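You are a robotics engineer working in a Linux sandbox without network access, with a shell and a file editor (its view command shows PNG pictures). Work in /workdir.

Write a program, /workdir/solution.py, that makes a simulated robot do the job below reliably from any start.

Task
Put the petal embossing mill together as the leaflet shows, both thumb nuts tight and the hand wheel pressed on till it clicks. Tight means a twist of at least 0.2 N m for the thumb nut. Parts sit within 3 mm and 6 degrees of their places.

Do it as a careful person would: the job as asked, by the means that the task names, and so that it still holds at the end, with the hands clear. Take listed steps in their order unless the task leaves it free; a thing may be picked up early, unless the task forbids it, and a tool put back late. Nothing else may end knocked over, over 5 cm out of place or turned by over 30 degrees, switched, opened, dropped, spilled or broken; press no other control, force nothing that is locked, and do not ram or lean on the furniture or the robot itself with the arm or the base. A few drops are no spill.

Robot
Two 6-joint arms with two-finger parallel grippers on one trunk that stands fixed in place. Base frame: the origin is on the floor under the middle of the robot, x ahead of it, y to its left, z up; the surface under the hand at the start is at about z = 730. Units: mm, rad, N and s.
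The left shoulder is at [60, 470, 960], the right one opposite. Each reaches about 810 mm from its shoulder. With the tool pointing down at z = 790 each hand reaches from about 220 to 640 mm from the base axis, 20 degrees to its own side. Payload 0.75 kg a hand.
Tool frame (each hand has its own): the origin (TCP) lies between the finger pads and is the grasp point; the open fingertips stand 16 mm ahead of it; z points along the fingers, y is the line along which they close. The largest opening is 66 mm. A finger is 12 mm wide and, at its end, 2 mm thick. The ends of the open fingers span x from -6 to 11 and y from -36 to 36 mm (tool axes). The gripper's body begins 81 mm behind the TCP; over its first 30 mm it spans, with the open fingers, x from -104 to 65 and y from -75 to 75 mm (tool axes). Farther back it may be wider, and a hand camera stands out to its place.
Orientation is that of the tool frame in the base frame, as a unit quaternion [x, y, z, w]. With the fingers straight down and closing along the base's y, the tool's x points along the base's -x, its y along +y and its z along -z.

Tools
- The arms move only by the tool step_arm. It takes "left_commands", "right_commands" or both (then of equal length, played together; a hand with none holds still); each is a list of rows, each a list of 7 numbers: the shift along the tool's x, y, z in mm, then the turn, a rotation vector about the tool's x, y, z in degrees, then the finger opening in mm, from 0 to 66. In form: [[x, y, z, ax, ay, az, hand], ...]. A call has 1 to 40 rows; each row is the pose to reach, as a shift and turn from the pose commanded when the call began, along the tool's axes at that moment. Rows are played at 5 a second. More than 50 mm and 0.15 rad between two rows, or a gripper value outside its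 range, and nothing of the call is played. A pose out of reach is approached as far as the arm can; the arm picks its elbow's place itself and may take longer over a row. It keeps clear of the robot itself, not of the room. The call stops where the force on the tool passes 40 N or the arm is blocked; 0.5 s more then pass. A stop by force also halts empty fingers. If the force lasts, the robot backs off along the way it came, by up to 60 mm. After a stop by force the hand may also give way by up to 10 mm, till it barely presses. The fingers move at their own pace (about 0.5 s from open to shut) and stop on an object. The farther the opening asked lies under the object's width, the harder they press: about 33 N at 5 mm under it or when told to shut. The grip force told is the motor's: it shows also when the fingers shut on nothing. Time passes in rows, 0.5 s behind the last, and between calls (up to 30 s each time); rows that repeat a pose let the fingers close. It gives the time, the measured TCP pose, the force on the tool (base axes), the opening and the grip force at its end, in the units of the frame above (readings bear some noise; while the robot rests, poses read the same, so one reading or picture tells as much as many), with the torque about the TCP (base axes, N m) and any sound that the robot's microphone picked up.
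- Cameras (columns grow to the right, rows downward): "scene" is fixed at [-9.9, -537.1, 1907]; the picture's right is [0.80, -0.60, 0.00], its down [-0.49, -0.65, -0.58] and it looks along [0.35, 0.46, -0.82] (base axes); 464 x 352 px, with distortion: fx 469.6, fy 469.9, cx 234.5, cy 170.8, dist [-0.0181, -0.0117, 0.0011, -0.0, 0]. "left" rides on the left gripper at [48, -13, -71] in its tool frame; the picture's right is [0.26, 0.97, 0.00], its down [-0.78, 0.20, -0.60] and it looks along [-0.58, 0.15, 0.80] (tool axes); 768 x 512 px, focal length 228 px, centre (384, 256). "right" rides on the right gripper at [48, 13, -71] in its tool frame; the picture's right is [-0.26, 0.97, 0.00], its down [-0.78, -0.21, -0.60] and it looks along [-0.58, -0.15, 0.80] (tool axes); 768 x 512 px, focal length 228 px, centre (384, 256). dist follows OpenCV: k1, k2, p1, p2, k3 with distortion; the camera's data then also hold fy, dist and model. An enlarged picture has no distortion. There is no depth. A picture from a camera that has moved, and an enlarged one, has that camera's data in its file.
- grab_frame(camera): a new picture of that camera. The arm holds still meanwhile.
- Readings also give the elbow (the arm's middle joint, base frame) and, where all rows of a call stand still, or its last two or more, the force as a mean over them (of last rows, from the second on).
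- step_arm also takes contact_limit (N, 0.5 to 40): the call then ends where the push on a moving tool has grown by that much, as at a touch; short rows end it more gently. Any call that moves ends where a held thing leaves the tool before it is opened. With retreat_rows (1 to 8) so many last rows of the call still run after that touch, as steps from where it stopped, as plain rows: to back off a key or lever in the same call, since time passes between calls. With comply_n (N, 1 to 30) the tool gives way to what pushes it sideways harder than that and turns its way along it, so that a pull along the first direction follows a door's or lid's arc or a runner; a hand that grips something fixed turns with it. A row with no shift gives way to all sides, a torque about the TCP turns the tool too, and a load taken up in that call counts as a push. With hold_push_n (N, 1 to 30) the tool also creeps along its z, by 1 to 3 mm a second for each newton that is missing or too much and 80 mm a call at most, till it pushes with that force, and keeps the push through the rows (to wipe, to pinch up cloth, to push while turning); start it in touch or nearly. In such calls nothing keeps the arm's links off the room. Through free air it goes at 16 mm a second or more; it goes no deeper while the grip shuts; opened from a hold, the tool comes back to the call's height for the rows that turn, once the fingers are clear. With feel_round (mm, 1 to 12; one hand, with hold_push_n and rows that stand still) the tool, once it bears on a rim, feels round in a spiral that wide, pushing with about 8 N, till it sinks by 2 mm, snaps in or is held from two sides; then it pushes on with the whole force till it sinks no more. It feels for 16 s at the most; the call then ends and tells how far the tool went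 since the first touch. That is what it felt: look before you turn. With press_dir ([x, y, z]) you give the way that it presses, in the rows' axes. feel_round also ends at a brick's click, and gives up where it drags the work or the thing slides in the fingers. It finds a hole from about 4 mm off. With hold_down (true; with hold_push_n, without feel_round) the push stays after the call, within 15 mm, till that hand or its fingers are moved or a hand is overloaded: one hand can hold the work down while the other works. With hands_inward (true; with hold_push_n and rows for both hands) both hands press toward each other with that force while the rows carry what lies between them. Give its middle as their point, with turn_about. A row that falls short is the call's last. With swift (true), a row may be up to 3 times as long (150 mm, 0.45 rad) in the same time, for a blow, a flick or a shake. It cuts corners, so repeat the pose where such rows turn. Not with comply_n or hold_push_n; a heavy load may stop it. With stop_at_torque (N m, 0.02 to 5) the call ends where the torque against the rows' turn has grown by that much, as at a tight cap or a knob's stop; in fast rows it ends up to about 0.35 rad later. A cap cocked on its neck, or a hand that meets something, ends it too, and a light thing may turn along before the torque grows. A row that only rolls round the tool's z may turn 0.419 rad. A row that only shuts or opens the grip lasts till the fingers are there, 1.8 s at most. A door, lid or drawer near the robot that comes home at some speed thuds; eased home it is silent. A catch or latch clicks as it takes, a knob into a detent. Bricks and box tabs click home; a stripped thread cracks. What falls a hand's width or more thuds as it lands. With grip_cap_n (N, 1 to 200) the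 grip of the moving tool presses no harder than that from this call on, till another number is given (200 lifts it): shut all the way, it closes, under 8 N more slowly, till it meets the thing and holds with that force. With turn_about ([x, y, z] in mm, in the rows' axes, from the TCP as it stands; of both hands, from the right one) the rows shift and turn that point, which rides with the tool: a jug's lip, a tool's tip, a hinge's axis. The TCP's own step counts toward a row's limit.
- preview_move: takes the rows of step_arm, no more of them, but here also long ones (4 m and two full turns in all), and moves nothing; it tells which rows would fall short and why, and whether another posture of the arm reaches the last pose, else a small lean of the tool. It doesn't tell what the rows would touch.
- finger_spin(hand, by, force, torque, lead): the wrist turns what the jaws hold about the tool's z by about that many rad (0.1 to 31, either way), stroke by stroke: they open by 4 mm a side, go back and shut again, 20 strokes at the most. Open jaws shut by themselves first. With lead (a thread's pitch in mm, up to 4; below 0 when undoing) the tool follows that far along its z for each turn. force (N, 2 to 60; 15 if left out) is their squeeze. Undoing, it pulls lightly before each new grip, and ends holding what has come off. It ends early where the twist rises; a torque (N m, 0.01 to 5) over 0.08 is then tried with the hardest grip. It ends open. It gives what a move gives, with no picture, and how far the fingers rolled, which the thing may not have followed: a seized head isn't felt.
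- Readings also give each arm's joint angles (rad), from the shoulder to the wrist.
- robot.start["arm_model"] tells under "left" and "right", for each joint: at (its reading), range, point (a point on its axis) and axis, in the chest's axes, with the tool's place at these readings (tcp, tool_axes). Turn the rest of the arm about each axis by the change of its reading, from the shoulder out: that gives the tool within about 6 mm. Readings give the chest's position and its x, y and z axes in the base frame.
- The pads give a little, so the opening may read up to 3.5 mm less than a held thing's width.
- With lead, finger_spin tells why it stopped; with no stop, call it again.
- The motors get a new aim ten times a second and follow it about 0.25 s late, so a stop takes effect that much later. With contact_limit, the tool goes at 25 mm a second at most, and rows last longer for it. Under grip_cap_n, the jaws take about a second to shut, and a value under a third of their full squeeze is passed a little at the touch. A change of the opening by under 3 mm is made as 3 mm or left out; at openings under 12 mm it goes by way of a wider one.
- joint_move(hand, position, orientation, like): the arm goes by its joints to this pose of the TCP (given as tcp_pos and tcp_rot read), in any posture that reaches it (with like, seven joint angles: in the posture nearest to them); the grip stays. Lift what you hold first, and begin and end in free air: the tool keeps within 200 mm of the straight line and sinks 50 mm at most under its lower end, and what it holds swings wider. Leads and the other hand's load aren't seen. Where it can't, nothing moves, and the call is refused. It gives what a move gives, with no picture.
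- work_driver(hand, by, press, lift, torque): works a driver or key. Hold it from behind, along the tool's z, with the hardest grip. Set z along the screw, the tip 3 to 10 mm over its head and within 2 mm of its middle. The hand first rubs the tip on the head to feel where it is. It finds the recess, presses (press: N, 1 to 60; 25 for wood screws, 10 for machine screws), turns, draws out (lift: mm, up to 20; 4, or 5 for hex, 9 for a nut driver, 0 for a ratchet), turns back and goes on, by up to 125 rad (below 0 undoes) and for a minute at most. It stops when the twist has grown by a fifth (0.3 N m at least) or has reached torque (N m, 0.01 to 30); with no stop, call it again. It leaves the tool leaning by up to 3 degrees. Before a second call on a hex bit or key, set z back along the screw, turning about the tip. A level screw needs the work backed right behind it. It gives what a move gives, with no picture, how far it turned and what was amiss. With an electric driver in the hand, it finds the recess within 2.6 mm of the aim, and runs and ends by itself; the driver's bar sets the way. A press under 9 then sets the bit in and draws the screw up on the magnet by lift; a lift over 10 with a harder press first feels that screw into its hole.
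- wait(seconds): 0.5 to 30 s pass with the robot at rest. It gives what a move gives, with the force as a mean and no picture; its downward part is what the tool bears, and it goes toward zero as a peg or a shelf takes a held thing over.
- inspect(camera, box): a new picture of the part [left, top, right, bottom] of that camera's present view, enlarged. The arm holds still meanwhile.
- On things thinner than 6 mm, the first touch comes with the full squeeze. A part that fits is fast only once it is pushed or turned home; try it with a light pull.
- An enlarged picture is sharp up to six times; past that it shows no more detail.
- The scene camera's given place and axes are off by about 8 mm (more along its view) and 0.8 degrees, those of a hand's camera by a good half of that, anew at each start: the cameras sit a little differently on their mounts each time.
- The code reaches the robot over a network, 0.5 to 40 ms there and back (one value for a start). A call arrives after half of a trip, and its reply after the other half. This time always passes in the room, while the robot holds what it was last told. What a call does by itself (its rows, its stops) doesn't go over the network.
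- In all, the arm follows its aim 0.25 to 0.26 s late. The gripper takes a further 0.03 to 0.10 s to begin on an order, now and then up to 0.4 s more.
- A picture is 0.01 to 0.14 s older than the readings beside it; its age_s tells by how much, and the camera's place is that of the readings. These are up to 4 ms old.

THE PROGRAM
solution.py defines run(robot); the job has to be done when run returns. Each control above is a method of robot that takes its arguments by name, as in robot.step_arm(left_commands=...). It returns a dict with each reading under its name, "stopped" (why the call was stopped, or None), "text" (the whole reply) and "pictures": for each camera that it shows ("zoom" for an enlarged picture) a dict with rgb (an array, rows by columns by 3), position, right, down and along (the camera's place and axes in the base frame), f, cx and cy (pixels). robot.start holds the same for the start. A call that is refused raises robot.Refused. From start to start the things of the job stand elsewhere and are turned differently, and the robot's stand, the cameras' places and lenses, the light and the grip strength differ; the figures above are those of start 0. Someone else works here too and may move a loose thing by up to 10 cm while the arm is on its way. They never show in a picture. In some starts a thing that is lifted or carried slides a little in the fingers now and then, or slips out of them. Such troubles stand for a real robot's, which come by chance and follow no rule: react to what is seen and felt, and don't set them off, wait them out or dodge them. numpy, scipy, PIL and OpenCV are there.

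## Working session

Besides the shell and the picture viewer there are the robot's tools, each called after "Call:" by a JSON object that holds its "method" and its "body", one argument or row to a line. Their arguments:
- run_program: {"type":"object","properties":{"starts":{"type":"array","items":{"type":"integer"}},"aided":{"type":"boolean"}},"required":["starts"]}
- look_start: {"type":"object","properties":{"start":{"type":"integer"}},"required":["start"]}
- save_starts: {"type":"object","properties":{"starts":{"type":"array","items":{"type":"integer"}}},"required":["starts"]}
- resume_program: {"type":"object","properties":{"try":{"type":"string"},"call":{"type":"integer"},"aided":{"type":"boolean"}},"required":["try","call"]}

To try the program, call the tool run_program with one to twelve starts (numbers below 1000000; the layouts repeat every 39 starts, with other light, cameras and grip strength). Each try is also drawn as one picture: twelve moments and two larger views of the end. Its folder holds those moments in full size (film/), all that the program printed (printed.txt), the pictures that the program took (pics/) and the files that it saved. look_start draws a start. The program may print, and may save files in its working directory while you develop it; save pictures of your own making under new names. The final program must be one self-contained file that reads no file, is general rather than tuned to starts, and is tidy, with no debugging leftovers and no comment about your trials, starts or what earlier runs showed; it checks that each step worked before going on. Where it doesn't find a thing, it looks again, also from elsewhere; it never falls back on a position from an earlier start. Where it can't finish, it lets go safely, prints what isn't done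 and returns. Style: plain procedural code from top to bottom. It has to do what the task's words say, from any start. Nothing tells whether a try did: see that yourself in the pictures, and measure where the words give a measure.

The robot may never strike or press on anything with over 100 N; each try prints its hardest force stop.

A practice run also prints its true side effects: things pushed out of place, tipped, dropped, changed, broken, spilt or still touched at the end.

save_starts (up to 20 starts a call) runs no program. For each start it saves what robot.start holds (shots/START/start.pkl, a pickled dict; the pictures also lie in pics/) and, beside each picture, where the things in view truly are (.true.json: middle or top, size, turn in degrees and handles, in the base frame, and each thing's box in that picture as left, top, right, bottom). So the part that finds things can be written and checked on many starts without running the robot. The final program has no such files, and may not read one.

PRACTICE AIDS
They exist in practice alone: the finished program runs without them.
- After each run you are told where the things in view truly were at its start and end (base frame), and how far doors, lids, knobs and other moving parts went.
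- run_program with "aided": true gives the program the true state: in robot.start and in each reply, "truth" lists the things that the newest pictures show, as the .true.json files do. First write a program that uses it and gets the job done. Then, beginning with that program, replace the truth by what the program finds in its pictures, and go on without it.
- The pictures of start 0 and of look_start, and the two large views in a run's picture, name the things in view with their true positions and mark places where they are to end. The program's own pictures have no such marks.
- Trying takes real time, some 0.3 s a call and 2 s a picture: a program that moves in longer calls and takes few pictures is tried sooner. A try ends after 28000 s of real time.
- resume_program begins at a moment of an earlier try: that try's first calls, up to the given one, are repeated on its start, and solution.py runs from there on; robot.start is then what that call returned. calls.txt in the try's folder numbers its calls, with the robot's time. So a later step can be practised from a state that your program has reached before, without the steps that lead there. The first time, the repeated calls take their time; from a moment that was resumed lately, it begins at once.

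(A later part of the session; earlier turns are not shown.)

Call:
{"method": "run_program", "body": {
  "starts": [0,1,2,3,4,5,10,11,14,16,18,19]
}}

```text
start 0: the program ran to its end; ended at 1486 s after 1069 calls; force stops 0; side effects: none; picture: runs/029_start0/film.png
truly, at the start (base frame, mm): rubber roller middle [440.0, 310.0, 763.0], turned 104.0 degrees; brass vein roller middle [440.0, -260.0, 763.0], turned -170.0 degrees; bearing block middle [331.0, 202.0, 739.0], turned -74.0 degrees; pressure block middle [541.0, 391.0, 747.0], turned -86.0 degrees; bearing block middle [381.0, -34.0, 755.0], turned 42.0 degrees; pressure block middle [642.0, -72.0, 747.0], turned 106.0 degrees; bridge plate middle [620.0, 300.0, 753.0], turned -90.0 degrees; feed table middle [394.0, 43.0, 761.0], turned -158.0 degrees; thumb nut middle [521.0, 307.0, 746.0], turned 137.0 degrees; thumb nut middle [371.0, -276.0, 746.0], turned -31.0 degrees; hand wheel middle [600.0, -306.0, 773.0], turned 90.0 degrees; mill frame middle [546.0, 30.0, 806.0], turned -90.0 degrees; purple craft board middle [530.0, 30.0, 751.0], turned -90.0 degrees
truly, at the end (base frame, mm): rubber roller middle [561.0, 20.0, 797.0], turned -2.0 degrees; brass vein roller middle [562.0, 29.0, 833.0], turned -1.0 degrees; bearing block middle [563.0, 91.0, 822.0], turned 89.0 degrees; pressure block middle [563.0, 91.0, 846.0], turned -91.0 degrees; bearing block middle [560.0, -33.0, 822.0], turned -92.0 degrees; pressure block middle [560.0, -33.0, 846.0], turned -92.0 degrees; bridge plate middle [562.0, 27.0, 859.0], turned -91.0 degrees; feed table middle [506.0, 30.0, 801.0], turned -92.0 degrees; thumb nut middle [582.0, 90.0, 870.0], turned -154.0 degrees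; thumb nut middle [541.0, -33.0, 870.0], turned 100.0 degrees; hand wheel middle [559.0, -63.0, 797.0], turned -2.0 degrees
DONE

start 1: the program ran to its end; ended at 1229 s after 830 calls; force stops 0; side effects: none; picture: runs/029_start1/film.png
truly, at the start (base frame, mm): rubber roller middle [390.0, 360.0, 763.0], turned 126.0 degrees; brass vein roller middle [390.0, -210.0, 763.0], turned 177.0 degrees; bearing block middle [289.0, 15.0, 739.0], turned 122.0 degrees; pressure block middle [328.0, 298.0, 747.0], turned 21.0 degrees; bearing block middle [349.0, 140.0, 755.0], turned -121.0 degrees; pressure block middle [586.0, -309.0, 747.0], turned 21.0 degrees; bridge plate middle [570.0, 350.0, 753.0], turned -90.0 degrees; feed table middle [599.0, -128.0, 761.0], turned 30.0 degrees; thumb nut middle [462.0, 203.0, 746.0], turned -171.0 degrees; thumb nut middle [392.0, -61.0, 746.0], turned 126.0 degrees; hand wheel middle [550.0, -256.0, 773.0], turned 90.0 degrees; mill frame middle [496.0, 80.0, 806.0], turned -90.0 degrees; purple craft board middle [480.0, 80.0, 751.0], turned -90.0 degrees
truly, at the end (base frame, mm): rubber roller middle [512.0, 71.0, 797.0], turned -1.0 degrees; brass vein roller middle [512.0, 79.0, 833.0], turned 2.0 degrees; bearing block middle [511.0, 18.0, 822.0], turned -91.0 degrees; pressure block middle [514.0, 142.0, 846.0], turned -91.0 degrees; bearing block middle [514.0, 142.0, 822.0], turned -91.0 degrees; pressure block middle [510.0, 18.0, 846.0], turned -91.0 degrees; bridge plate middle [513.0, 79.0, 859.0], turned 89.0 degrees; feed table middle [456.0, 81.0, 801.0], turned 88.0 degrees; thumb nut middle [532.0, 141.0, 870.0], turned 138.0 degrees; thumb nut middle [492.0, 18.0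, 870.0], turned 99.0 degrees; hand wheel middle [511.0, -12.0, 797.0], turned -1.0 degrees; teal painting shirt middle [572.0, -679.0, 762.0], its own corners (two of the hem, then the upper outer ends) [[651.0, -675.0, 731.0], [579.0, -683.0, 731.0], [523.0, -581.0, 731.0], [627.0, -756.0, 731.0]], the middle of its top edge [488.0, -657.0, 735.0], 20% lying open
DONE

start 2: the program ran to its end; ended at 1147 s after 724 calls; force stops 0; side effects: none; picture: runs/029_start2/film.png
truly, at the start (base frame, mm): rubber roller middle [290.0, 310.0, 763.0], turned 138.0 degrees; brass vein roller middle [290.0, -260.0, 763.0], turned 178.0 degrees; bearing block middle [572.0, 13.0, 744.0], turned -97.0 degrees; pressure block middle [505.0, -7.0, 747.0], turned -61.0 degrees; bearing block middle [465.0, -366.0, 755.0], turned 74.0 degrees; pressure block middle [224.0, -100.0, 747.0], turned 74.0 degrees; bridge plate middle [470.0, 300.0, 753.0], turned -90.0 degrees; feed table middle [497.0, -200.0, 761.0], turned -56.0 degrees; thumb nut middle [356.0, 200.0, 746.0], turned 78.0 degrees; thumb nut middle [499.0, -53.0, 746.0], turned 109.0 degrees; hand wheel middle [450.0, -306.0, 773.0], turned 90.0 degrees; mill frame middle [396.0, 30.0, 806.0], turned -90.0 degrees; purple craft board middle [380.0, 30.0, 751.0], turned -90.0 degrees; embossing mill leaflet middle [707.0, 79.0, 863.0], turned -99.0 degrees
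truly, at the end (base frame, mm): rubber roller middle [409.0, 22.0, 797.0], turned 1.0 degrees; brass vein roller middle [408.0, 31.0, 833.0], turned 0.0 degrees; bearing block middle [408.0, 93.0, 822.0], turned -90.0 degrees; pressure block middle [409.0, 93.0, 846.0], turned 90.0 degrees; bearing block middle [409.0, -31.0, 822.0], turned 90.0 degrees; pressure block middle [409.0, -31.0, 846.0], turned -90.0 degrees; bridge plate middle [409.0, 31.0, 859.0], turned -90.0 degrees; feed table middle [353.0, 30.0, 801.0], turned -90.0 degrees; thumb nut middle [428.0, 92.0, 870.0], turned 34.0 degrees; thumb nut middle [390.0, -32.0, 870.0], turned 34.0 degrees; hand wheel middle [410.0, -61.0, 797.0], turned 0.0 degrees; teal painting shirt middle [472.0, -729.0, 762.0], its own corners (two of the hem, then the upper outer ends) [[551.0, -725.0, 731.0], [479.0, -733.0, 731.0], [423.0, -631.0, 731.0], [527.0, -806.0, 731.0]], the middle of its top edge [388.0, -707.0, 735.0], 20% lying open
DONE

start 3: the program ran to its end; ended at 380 s after 286 calls; force stops 0; side effects: none; picture: runs/029_start3/film.png
truly, at the start (base frame, mm): rubber roller middle [390.0, 311.0, 763.0], turned 125.0 degrees; brass vein roller middle [390.0, -260.0, 763.0], turned 173.0 degrees; bearing block middle [296.0, 37.0, 751.0], turned -57.0 degrees; pressure block middle [437.0, 404.0, 747.0], turned -14.0 degrees; bearing block middle [540.0, -368.0, 755.0], turned -18.0 degrees; pressure block middle [623.0, -80.0, 747.0], turned 99.0 degrees; bridge plate middle [570.0, 300.0, 753.0], turned -90.0 degrees; feed table middle [477.0, -255.0, 761.0], turned 9.0 degrees; thumb nut middle [485.0, -163.0, 746.0], turned 176.0 degrees; thumb nut middle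 [465.0, 144.0, 746.0], turned -178.0 degrees; hand wheel middle [550.0, -306.0, 773.0], turned 90.0 degrees; mill frame middle [496.0, 30.0, 806.0], turned -90.0 degrees; purple craft board middle [480.0, 30.0, 751.0], turned -90.0 degrees
truly, at the end (base frame, mm): rubber roller middle [509.0, 21.0, 797.0], turned 0.0 degrees; brass vein roller middle [509.0, 30.0, 833.0], turned 0.0 degrees; bearing block middle [510.0, 92.0, 822.0], turned 90.0 degrees; pressure block middle [510.0, 92.0, 846.0], turned 90.0 degrees; bearing block middle [510.0, -32.0, 822.0], turned -90.0 degrees; pressure block middle [620.0, -5.0, 747.0], turned 112.0 degrees; bridge plate middle [570.0, 300.0, 753.0], turned -90.0 degrees; feed table middle [477.0, -255.0, 761.0], turned 9.0 degrees; thumb nut middle [485.0, -163.0, 746.0], turned 176.0 degrees; thumb nut middle [465.0, 144.0, 746.0], turned -178.0 degrees; hand wheel middle [550.0, -306.0, 773.0], turned 90.0 degrees; teal painting shirt middle [572.0, -729.0, 762.0], its own corners (two of the hem, then the upper outer ends) [[651.0, -724.0, 731.0], [579.0, -733.0, 731.0], [523.0, -631.0, 731.0], [627.0, -806.0, 731.0]], the middle of its top edge [488.0, -707.0, 735.0], 20% lying open
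GAVE UP there is no way to take the pressure block

start 4: the program ran to its end; ended at 162 s after 79 calls; force stops 0; side effects: mill pad0 is still touched; picture: runs/029_start4/film.png
truly, at the start (base frame, mm): rubber roller middle [290.0, 460.0, 763.0], turned 140.0 degrees; brass vein roller middle [290.0, -110.0, 763.0], turned 179.0 degrees; bearing block middle [526.0, 237.0, 755.0], turned 0.0 degrees; pressure block middle [190.0, 175.0, 739.0], turned 139.0 degrees; bearing block middle [287.0, 191.0, 755.0], turned -123.0 degrees; pressure block middle [350.0, -114.0, 747.0], turned 93.0 degrees; bridge plate middle [470.0, 450.0, 753.0], turned -90.0 degrees; feed table middle [505.0, -59.0, 761.0], turned 178.0 degrees; thumb nut middle [525.0, 174.0, 746.0], turned -45.0 degrees; thumb nut middle [366.0, 296.0, 746.0], turned -71.0 degrees; hand wheel middle [450.0, -156.0, 773.0], turned 90.0 degrees; mill frame middle [396.0, 180.0, 806.0], turned -90.0 degrees; purple craft board middle [380.0, 180.0, 751.0], turned -90.0 degrees; embossing mill leaflet middle [699.0, 97.0, 863.0], turned -97.0 degrees
truly, at the end (base frame, mm): rubber roller middle [290.0, 460.0, 763.0], turned 140.0 degrees; brass vein roller middle [290.0, -110.0, 763.0], turned 179.0 degrees; bearing block middle [526.0, 237.0, 755.0], turned 0.0 degrees; pressure block middle [191.0, 176.0, 774.0], turned 11.0 degrees; bearing block middle [287.0, 191.0, 755.0], turned -123.0 degrees; pressure block middle [350.0, -114.0, 747.0], turned 93.0 degrees; bridge plate middle [470.0, 450.0, 753.0], turned -90.0 degrees; feed table middle [505.0, -59.0, 761.0], turned 178.0 degrees; thumb nut middle [525.0, 174.0, 746.0], turned -45.0 degrees; thumb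 nut middle [366.0, 296.0, 746.0], turned -71.0 degrees; hand wheel middle [450.0, -156.0, 773.0], turned 90.0 degrees; purple craft board middle [380.0, 180.0, 751.0], turned -90.0 degrees; mill frame middle [396.0, 180.0, 806.0], turned -90.0 degrees; teal painting shirt middle [472.0, -579.0, 762.0], its own corners (two of the hem, then the upper outer ends) [[551.0, -575.0, 731.0], [479.0, -583.0, 731.0], [423.0, -481.0, 731.0], [527.0, -656.0, 731.0]], the middle of its top edge [388.0, -557.0, 735.0], 20% lying open
GAVE UP there is no place to lay the pressure block down

start 5: the program ran to its end; ended at 1179 s after 796 calls; force stops 0; side effects: none; picture: runs/029_start5/film.png
truly, at the start (base frame, mm): rubber roller middle [340.0, 310.0, 763.0], turned 136.0 degrees; brass vein roller middle [340.0, -260.0, 763.0], turned 176.0 degrees; bearing block middle [481.0, 141.0, 755.0], turned 158.0 degrees; pressure block middle [382.0, 178.0, 747.0], turned -36.0 degrees; bearing block middle [469.0, -352.0, 755.0], turned -41.0 degrees; pressure block middle [554.0, 29.0, 747.0], turned 45.0 degrees; bridge plate middle [520.0, 300.0, 753.0], turned -90.0 degrees; feed table middle [530.0, -123.0, 761.0], turned -107.0 degrees; thumb nut middle [529.0, 192.0, 746.0], turned 54.0 degrees; thumb nut middle [401.0, -338.0, 746.0], turned -80.0 degrees; hand wheel middle [500.0, -306.0, 773.0], turned 90.0 degrees; mill frame middle [446.0, 30.0, 806.0], turned -90.0 degrees; purple craft board middle [430.0, 30.0, 751.0], turned -90.0 degrees
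truly, at the end (base frame, mm): rubber roller middle [463.0, 23.0, 797.0], turned 2.0 degrees; bearing block middle [464.0, -30.0, 822.0], turned -88.0 degrees; bridge plate middle [461.0, 32.0, 859.0], turned 92.0 degrees; feed table middle [406.0, 30.0, 801.0], turned -88.0 degrees; thumb nut middle [479.0, 95.0, 870.0], turned -11.0 degrees; thumb nut middle [445.0, -30.0, 870.0], turned -133.0 degrees; hand wheel middle [465.0, -59.0, 797.0], turned 2.0 degrees; teal painting shirt middle [522.0, -729.0, 762.0], its own corners (two of the hem, then the upper outer ends) [[601.0, -725.0, 731.0], [529.0, -733.0, 731.0], [473.0, -631.0, 731.0], [577.0, -806.0, 731.0]], the middle of its top edge [438.0, -707.0, 735.0], 20% lying open
DONE

start 10: the program ran to its end; ended at 1327 s after 825 calls; force stops 0; side effects: none; picture: runs/029_start10/film.png
truly, at the start (base frame, mm): rubber roller middle [290.0, 310.0, 763.0], turned 127.0 degrees; brass vein roller middle [290.0, -260.0, 763.0], turned -176.0 degrees; bearing block middle [295.0, 84.0, 755.0], turned -170.0 degrees; pressure block middle [344.0, 328.0, 747.0], turned 4.0 degrees; bearing block middle [571.0, -291.0, 739.0], turned 138.0 degrees; pressure block middle [516.0, -42.0, 747.0], turned 94.0 degrees; bridge plate middle [470.0, 300.0, 753.0], turned -90.0 degrees; feed table middle [441.0, -95.0, 761.0], turned -23.0 degrees; thumb nut middle [252.0, 9.0, 746.0], turned -39.0 degrees; thumb nut middle [408.0, 191.0, 746.0], turned 59.0 degrees; hand wheel middle [450.0, -306.0, 773.0], turned 90.0 degrees; mill frame middle [396.0, 30.0, 806.0], turned -90.0 degrees; purple craft board middle [380.0, 30.0, 751.0], turned -90.0 degrees; embossing mill leaflet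 middle [700.0, 112.0, 863.0], turned -92.0 degrees
truly, at the end (base frame, mm): rubber roller middle [411.0, 20.0, 797.0], turned 0.0 degrees; brass vein roller middle [410.0, 31.0, 833.0], turned 0.0 degrees; bearing block middle [411.0, 93.0, 822.0], turned -90.0 degrees; bearing block middle [411.0, -31.0, 822.0], turned 90.0 degrees; pressure block middle [411.0, -31.0, 846.0], turned 90.0 degrees; bridge plate middle [411.0, 30.0, 859.0], turned -90.0 degrees; feed table middle [355.0, 31.0, 801.0], turned 91.0 degrees; thumb nut middle [392.0, -32.0, 870.0], turned -176.0 degrees; thumb nut middle [430.0, 92.0, 870.0], turned 23.0 degrees; hand wheel middle [411.0, -62.0, 797.0], turned 0.0 degrees; teal painting shirt middle [472.0, -729.0, 762.0], its own corners (two of the hem, then the upper outer ends) [[551.0, -725.0, 731.0], [479.0, -733.0, 731.0], [423.0, -631.0, 731.0], [527.0, -806.0, 731.0]], the middle of its top edge [388.0, -707.0, 735.0], 20% lying open
DONE

start 11: the program ran to its end; ended at 1331 s after 878 calls; force stops 0; side effects: none; picture: runs/029_start11/film.png
truly, at the start (base frame, mm): rubber roller middle [390.0, 411.0, 763.0], turned 117.0 degrees; brass vein roller middle [390.0, -160.0, 763.0], turned 173.0 degrees; bearing block middle [482.0, 448.0, 755.0], turned 30.0 degrees; pressure block middle [383.0, 205.0, 747.0], turned -120.0 degrees; bearing block middle [621.0, -252.0, 755.0], turned -113.0 degrees; pressure block middle [549.0, -154.0, 747.0], turned -118.0 degrees; bridge plate middle [570.0, 400.0, 753.0], turned -90.0 degrees; feed table middle [347.0, 66.0, 761.0], turned -89.0 degrees; thumb nut middle [429.0, -21.0, 746.0], turned 168.0 degrees; thumb nut middle [511.0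, 16.0, 746.0], turned -104.0 degrees; hand wheel middle [550.0, -206.0, 773.0], turned 90.0 degrees; mill frame middle [496.0, 130.0, 806.0], turned -90.0 degrees; purple craft board middle [480.0, 130.0, 751.0], turned -90.0 degrees
truly, at the end (base frame, mm): rubber roller middle [513.0, 121.0, 797.0], turned -1.0 degrees; brass vein roller middle [513.0, 129.0, 833.0], turned -2.0 degrees; bearing block middle [515.0, 191.0, 822.0], turned 88.0 degrees; pressure block middle [515.0, 191.0, 846.0], turned -92.0 degrees; bearing block middle [511.0, 67.0, 822.0], turned 88.0 degrees; pressure block middle [511.0, 67.0, 846.0], turned 88.0 degrees; bridge plate middle [514.0, 129.0, 859.0], turned -92.0 degrees; feed table middle [457.0, 131.0, 801.0], turned -92.0 degrees; thumb nut middle [533.0, 191.0, 870.0], turned 159.0 degrees; thumb nut middle [492.0, 68.0, 870.0], turned 163.0 degrees; hand wheel middle [511.0, 38.0, 797.0], turned -1.0 degrees; teal painting shirt middle [572.0, -629.0, 762.0], its own corners (two of the hem, then the upper outer ends) [[651.0, -624.0, 731.0], [579.0, -633.0, 731.0], [523.0, -531.0, 731.0], [627.0, -706.0, 731.0]], the middle of its top edge [488.0, -607.0, 735.0], 20% lying open; mill frame middle [499.0, 130.0, 806.0], turned -92.0 degrees; purple craft board middle [481.0, 130.0, 751.0], turned -90.0 degrees
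DONE

start 14: the program ran to its end; ended at 1330 s after 893 calls; force stops 0; side effects: none; picture: runs/029_start14/film.png
truly, at the start (base frame, mm): rubber roller middle [390.0, 311.0, 763.0], turned 126.0 degrees; brass vein roller middle [390.0, -260.0, 763.0], turned 180.0 degrees; bearing block middle [442.0, 325.0, 755.0], turned 72.0 degrees; pressure block middle [340.0, 94.0, 747.0], turned 47.0 degrees; bearing block middle [367.0, 149.0, 755.0], turned 18.0 degrees; pressure block middle [292.0, -226.0, 739.0], turned -37.0 degrees; bridge plate middle [570.0, 300.0, 753.0], turned -90.0 degrees; feed table middle [608.0, 77.0, 761.0], turned 79.0 degrees; thumb nut middle [341.0, -147.0, 746.0], turned 127.0 degrees; thumb nut middle [508.0, -135.0, 746.0], turned -147.0 degrees; hand wheel middle [550.0, -306.0, 773.0], turned 90.0 degrees; mill frame middle [496.0, 30.0, 806.0], turned -90.0 degrees; purple craft board middle [480.0, 30.0, 751.0], turned -90.0 degrees
truly, at the end (base frame, mm): rubber roller middle [511.0, 23.0, 797.0], turned 131.0 degrees; brass vein roller middle [510.0, 33.0, 833.0], turned 1.0 degrees; bearing block middle [509.0, 94.0, 822.0], turned 91.0 degrees; pressure block middle [509.0, 94.0, 846.0], turned -89.0 degrees; bearing block middle [512.0, -30.0, 822.0], turned 92.0 degrees; pressure block middle [512.0, -30.0, 846.0], turned 91.0 degrees; bridge plate middle [512.0, 31.0, 859.0], turned -88.0 degrees; feed table middle [455.0, 31.0, 801.0], turned 91.0 degrees; thumb nut middle [494.0, -31.0, 870.0], turned -119.0 degrees; thumb nut middle [529.0, 94.0, 870.0], turned 132.0 degrees; hand wheel middle [513.0, -59.0, 797.0], turned 2.0 degrees; teal painting shirt middle [572.0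, -729.0, 762.0], its own corners (two of the hem, then the upper outer ends) [[651.0, -724.0, 731.0], [579.0, -733.0, 731.0], [523.0, -631.0, 731.0], [627.0, -806.0, 731.0]], the middle of its top edge [488.0, -707.0, 735.0], 20% lying open
DONE

start 16: the program ran to its end; ended at 1264 s after 900 calls; force stops 3, the hardest at 40 N; side effects: none; picture: runs/029_start16/film.png
truly, at the start (base frame, mm): rubber roller middle [290.0, 410.0, 763.0], turned 137.0 degrees; brass vein roller middle [290.0, -160.0, 763.0], turned 178.0 degrees; bearing block middle [375.0, 347.0, 755.0], turned 66.0 degrees; pressure block middle [536.0, 126.0, 747.0], turned 81.0 degrees; bearing block middle [330.0, 255.0, 755.0], turned -35.0 degrees; pressure block middle [200.0, 74.0, 744.0], turned -125.0 degrees; bridge plate middle [470.0, 400.0, 753.0], turned -90.0 degrees; feed table middle [531.0, -194.0, 761.0], turned -51.0 degrees; thumb nut middle [368.0, 461.0, 746.0], turned 124.0 degrees; thumb nut middle [428.0, -163.0, 746.0], turned 180.0 degrees; hand wheel middle [450.0, -206.0, 773.0], turned 90.0 degrees; mill frame middle [396.0, 130.0, 806.0], turned -90.0 degrees; purple craft board middle [380.0, 130.0, 751.0], turned -90.0 degrees
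truly, at the end (base frame, mm): rubber roller middle [404.0, 113.0, 797.0], turned -3.0 degrees; brass vein roller middle [405.0, 121.0, 833.0], turned -4.0 degrees; bearing block middle [408.0, 183.0, 822.0], turned 86.0 degrees; pressure block middle [400.0, 60.0, 846.0], turned 86.0 degrees; bearing block middle [400.0, 60.0, 822.0], turned 86.0 degrees; pressure block middle [408.0, 183.0, 846.0], turned 86.0 degrees; bridge plate middle [405.0, 122.0, 859.0], turned -94.0 degrees; feed table middle [349.0, 125.0, 801.0], turned 86.0 degrees; thumb nut middle [427.0, 182.0, 870.0], turned 53.0 degrees; thumb nut middle [381.0, 61.0, 870.0], turned -87.0 degrees; hand wheel middle [399.0, 31.0, 797.0], turned -3.0 degrees; teal painting shirt middle [472.0, -629.0, 762.0], its own corners (two of the hem, then the upper outer ends) [[551.0, -625.0, 731.0], [479.0, -633.0, 731.0], [423.0, -531.0, 731.0], [527.0, -706.0, 731.0]], the middle of its top edge [388.0, -607.0, 735.0], 20% lying open; mill frame middle [390.0, 123.0, 806.0], turned -94.0 degrees; purple craft board middle [380.0, 130.0, 751.0], turned -90.0 degrees
DONE

start 18: the program ran to its end; ended at 1634 s after 1012 calls; force stops 1, the hardest at 40 N; side effects: none; picture: runs/029_start18/film.png
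truly, at the start (base frame, mm): rubber roller middle [390.0, 361.0, 763.0], turned 127.0 degrees; brass vein roller middle [390.0, -210.0, 763.0], turned 179.0 degrees; bearing block middle [329.0, 118.0, 755.0], turned 142.0 degrees; pressure block middle [340.0, 50.0, 747.0], turned -54.0 degrees; bearing block middle [526.0, -21.0, 755.0], turned 76.0 degrees; pressure block middle [500.0, -205.0, 747.0], turned -168.0 degrees; bridge plate middle [570.0, 350.0, 753.0], turned -90.0 degrees; feed table middle [629.0, 57.0, 761.0], turned 71.0 degrees; thumb nut middle [299.0, 237.0, 740.0], turned 111.0 degrees; thumb nut middle [344.0, -19.0, 746.0], turned 47.0 degrees; hand wheel middle [550.0, -256.0, 773.0], turned 90.0 degrees; mill frame middle [496.0, 80.0, 806.0], turned -90.0 degrees; purple craft board middle [480.0, 80.0, 751.0], turned -90.0 degrees
truly, at the end (base frame, mm): rubber roller middle [510.0, 69.0, 797.0], turned 2.0 degrees; brass vein roller middle [510.0, 77.0, 833.0], turned 1.0 degrees; bearing block middle [508.0, 140.0, 822.0], turned 91.0 degrees; pressure block middle [509.0, 140.0, 846.0], turned -89.0 degrees; bearing block middle [511.0, 16.0, 822.0], turned 92.0 degrees; pressure block middle [512.0, 16.0, 846.0], turned -88.0 degrees; bridge plate middle [511.0, 77.0, 859.0], turned 91.0 degrees; feed table middle [454.0, 77.0, 801.0], turned 91.0 degrees; thumb nut middle [527.0, 140.0, 870.0], turned 166.0 degrees; thumb nut middle [492.0, 15.0, 870.0], turned 34.0 degrees; hand wheel middle [513.0, -13.0, 797.0], turned 2.0 degrees; teal painting shirt middle [572.0, -679.0, 762.0], its own corners (two of the hem, then the upper outer ends) [[651.0, -674.0, 731.0], [579.0, -683.0, 731.0], [523.0, -581.0, 731.0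], [627.0, -756.0, 731.0]], the middle of its top edge [488.0, -657.0, 735.0], 20% lying open
DONE

start 19: the program ran to its end; ended at 1257 s after 874 calls; force stops 2, the hardest at 40 N; side effects: none; picture: runs/029_start19/film.png
truly, at the start (base frame, mm): rubber roller middle [390.0, 460.0, 763.0], turned 119.0 degrees; brass vein roller middle [390.0, -110.0, 763.0], turned 175.0 degrees; bearing block middle [359.0, 231.0, 755.0], turned 23.0 degrees; pressure block middle [507.0, 424.0, 747.0], turned -77.0 degrees; bearing block middle [583.0, 297.0, 755.0], turned 128.0 degrees; pressure block middle [302.0, 143.0, 744.0], turned 98.0 degrees; bridge plate middle [570.0, 450.0, 753.0], turned -90.0 degrees; feed table middle [641.0, -165.0, 761.0], turned -94.0 degrees; thumb nut middle [336.0, 433.0, 746.0], turned -84.0 degrees; thumb nut middle [312.0, -62.0, 746.0], turned -17.0 degrees; hand wheel middle [550.0, -156.0, 773.0], turned 90.0 degrees; mill frame middle [496.0, 180.0, 806.0], turned -90.0 degrees; purple craft board middle [480.0, 180.0, 751.0], turned -90.0 degrees
truly, at the end (base frame, mm): rubber roller middle [511.0, 170.0, 797.0], turned 1.0 degrees; brass vein roller middle [510.0, 179.0, 833.0], turned 2.0 degrees; bearing block middle [512.0, 117.0, 822.0], turned 91.0 degrees; pressure block middle [509.0, 241.0, 846.0], turned -89.0 degrees; bearing block middle [509.0, 241.0, 822.0], turned 91.0 degrees; pressure block middle [512.0, 117.0, 846.0], turned -89.0 degrees; bridge plate middle [512.0, 178.0, 859.0], turned -89.0 degrees; feed table middle [454.0, 178.0, 801.0], turned 91.0 degrees; thumb nut middle [528.0, 242.0, 870.0], turned -129.0 degrees; thumb nut middle [493.0, 117.0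, 870.0], turned -5.0 degrees; hand wheel middle [513.0, 88.0, 797.0], turned 1.0 degrees; teal painting shirt middle [572.0, -579.0, 762.0], its own corners (two of the hem, then the upper outer ends) [[651.0, -575.0, 731.0], [579.0, -583.0, 731.0], [523.0, -481.0, 731.0], [627.0, -656.0, 731.0]], the middle of its top edge [488.0, -557.0, 735.0], 20% lying open; mill frame middle [496.0, 179.0, 806.0], turned -89.0 degrees; purple craft board middle [481.0, 180.0, 751.0], turned -90.0 degrees
DONE
```

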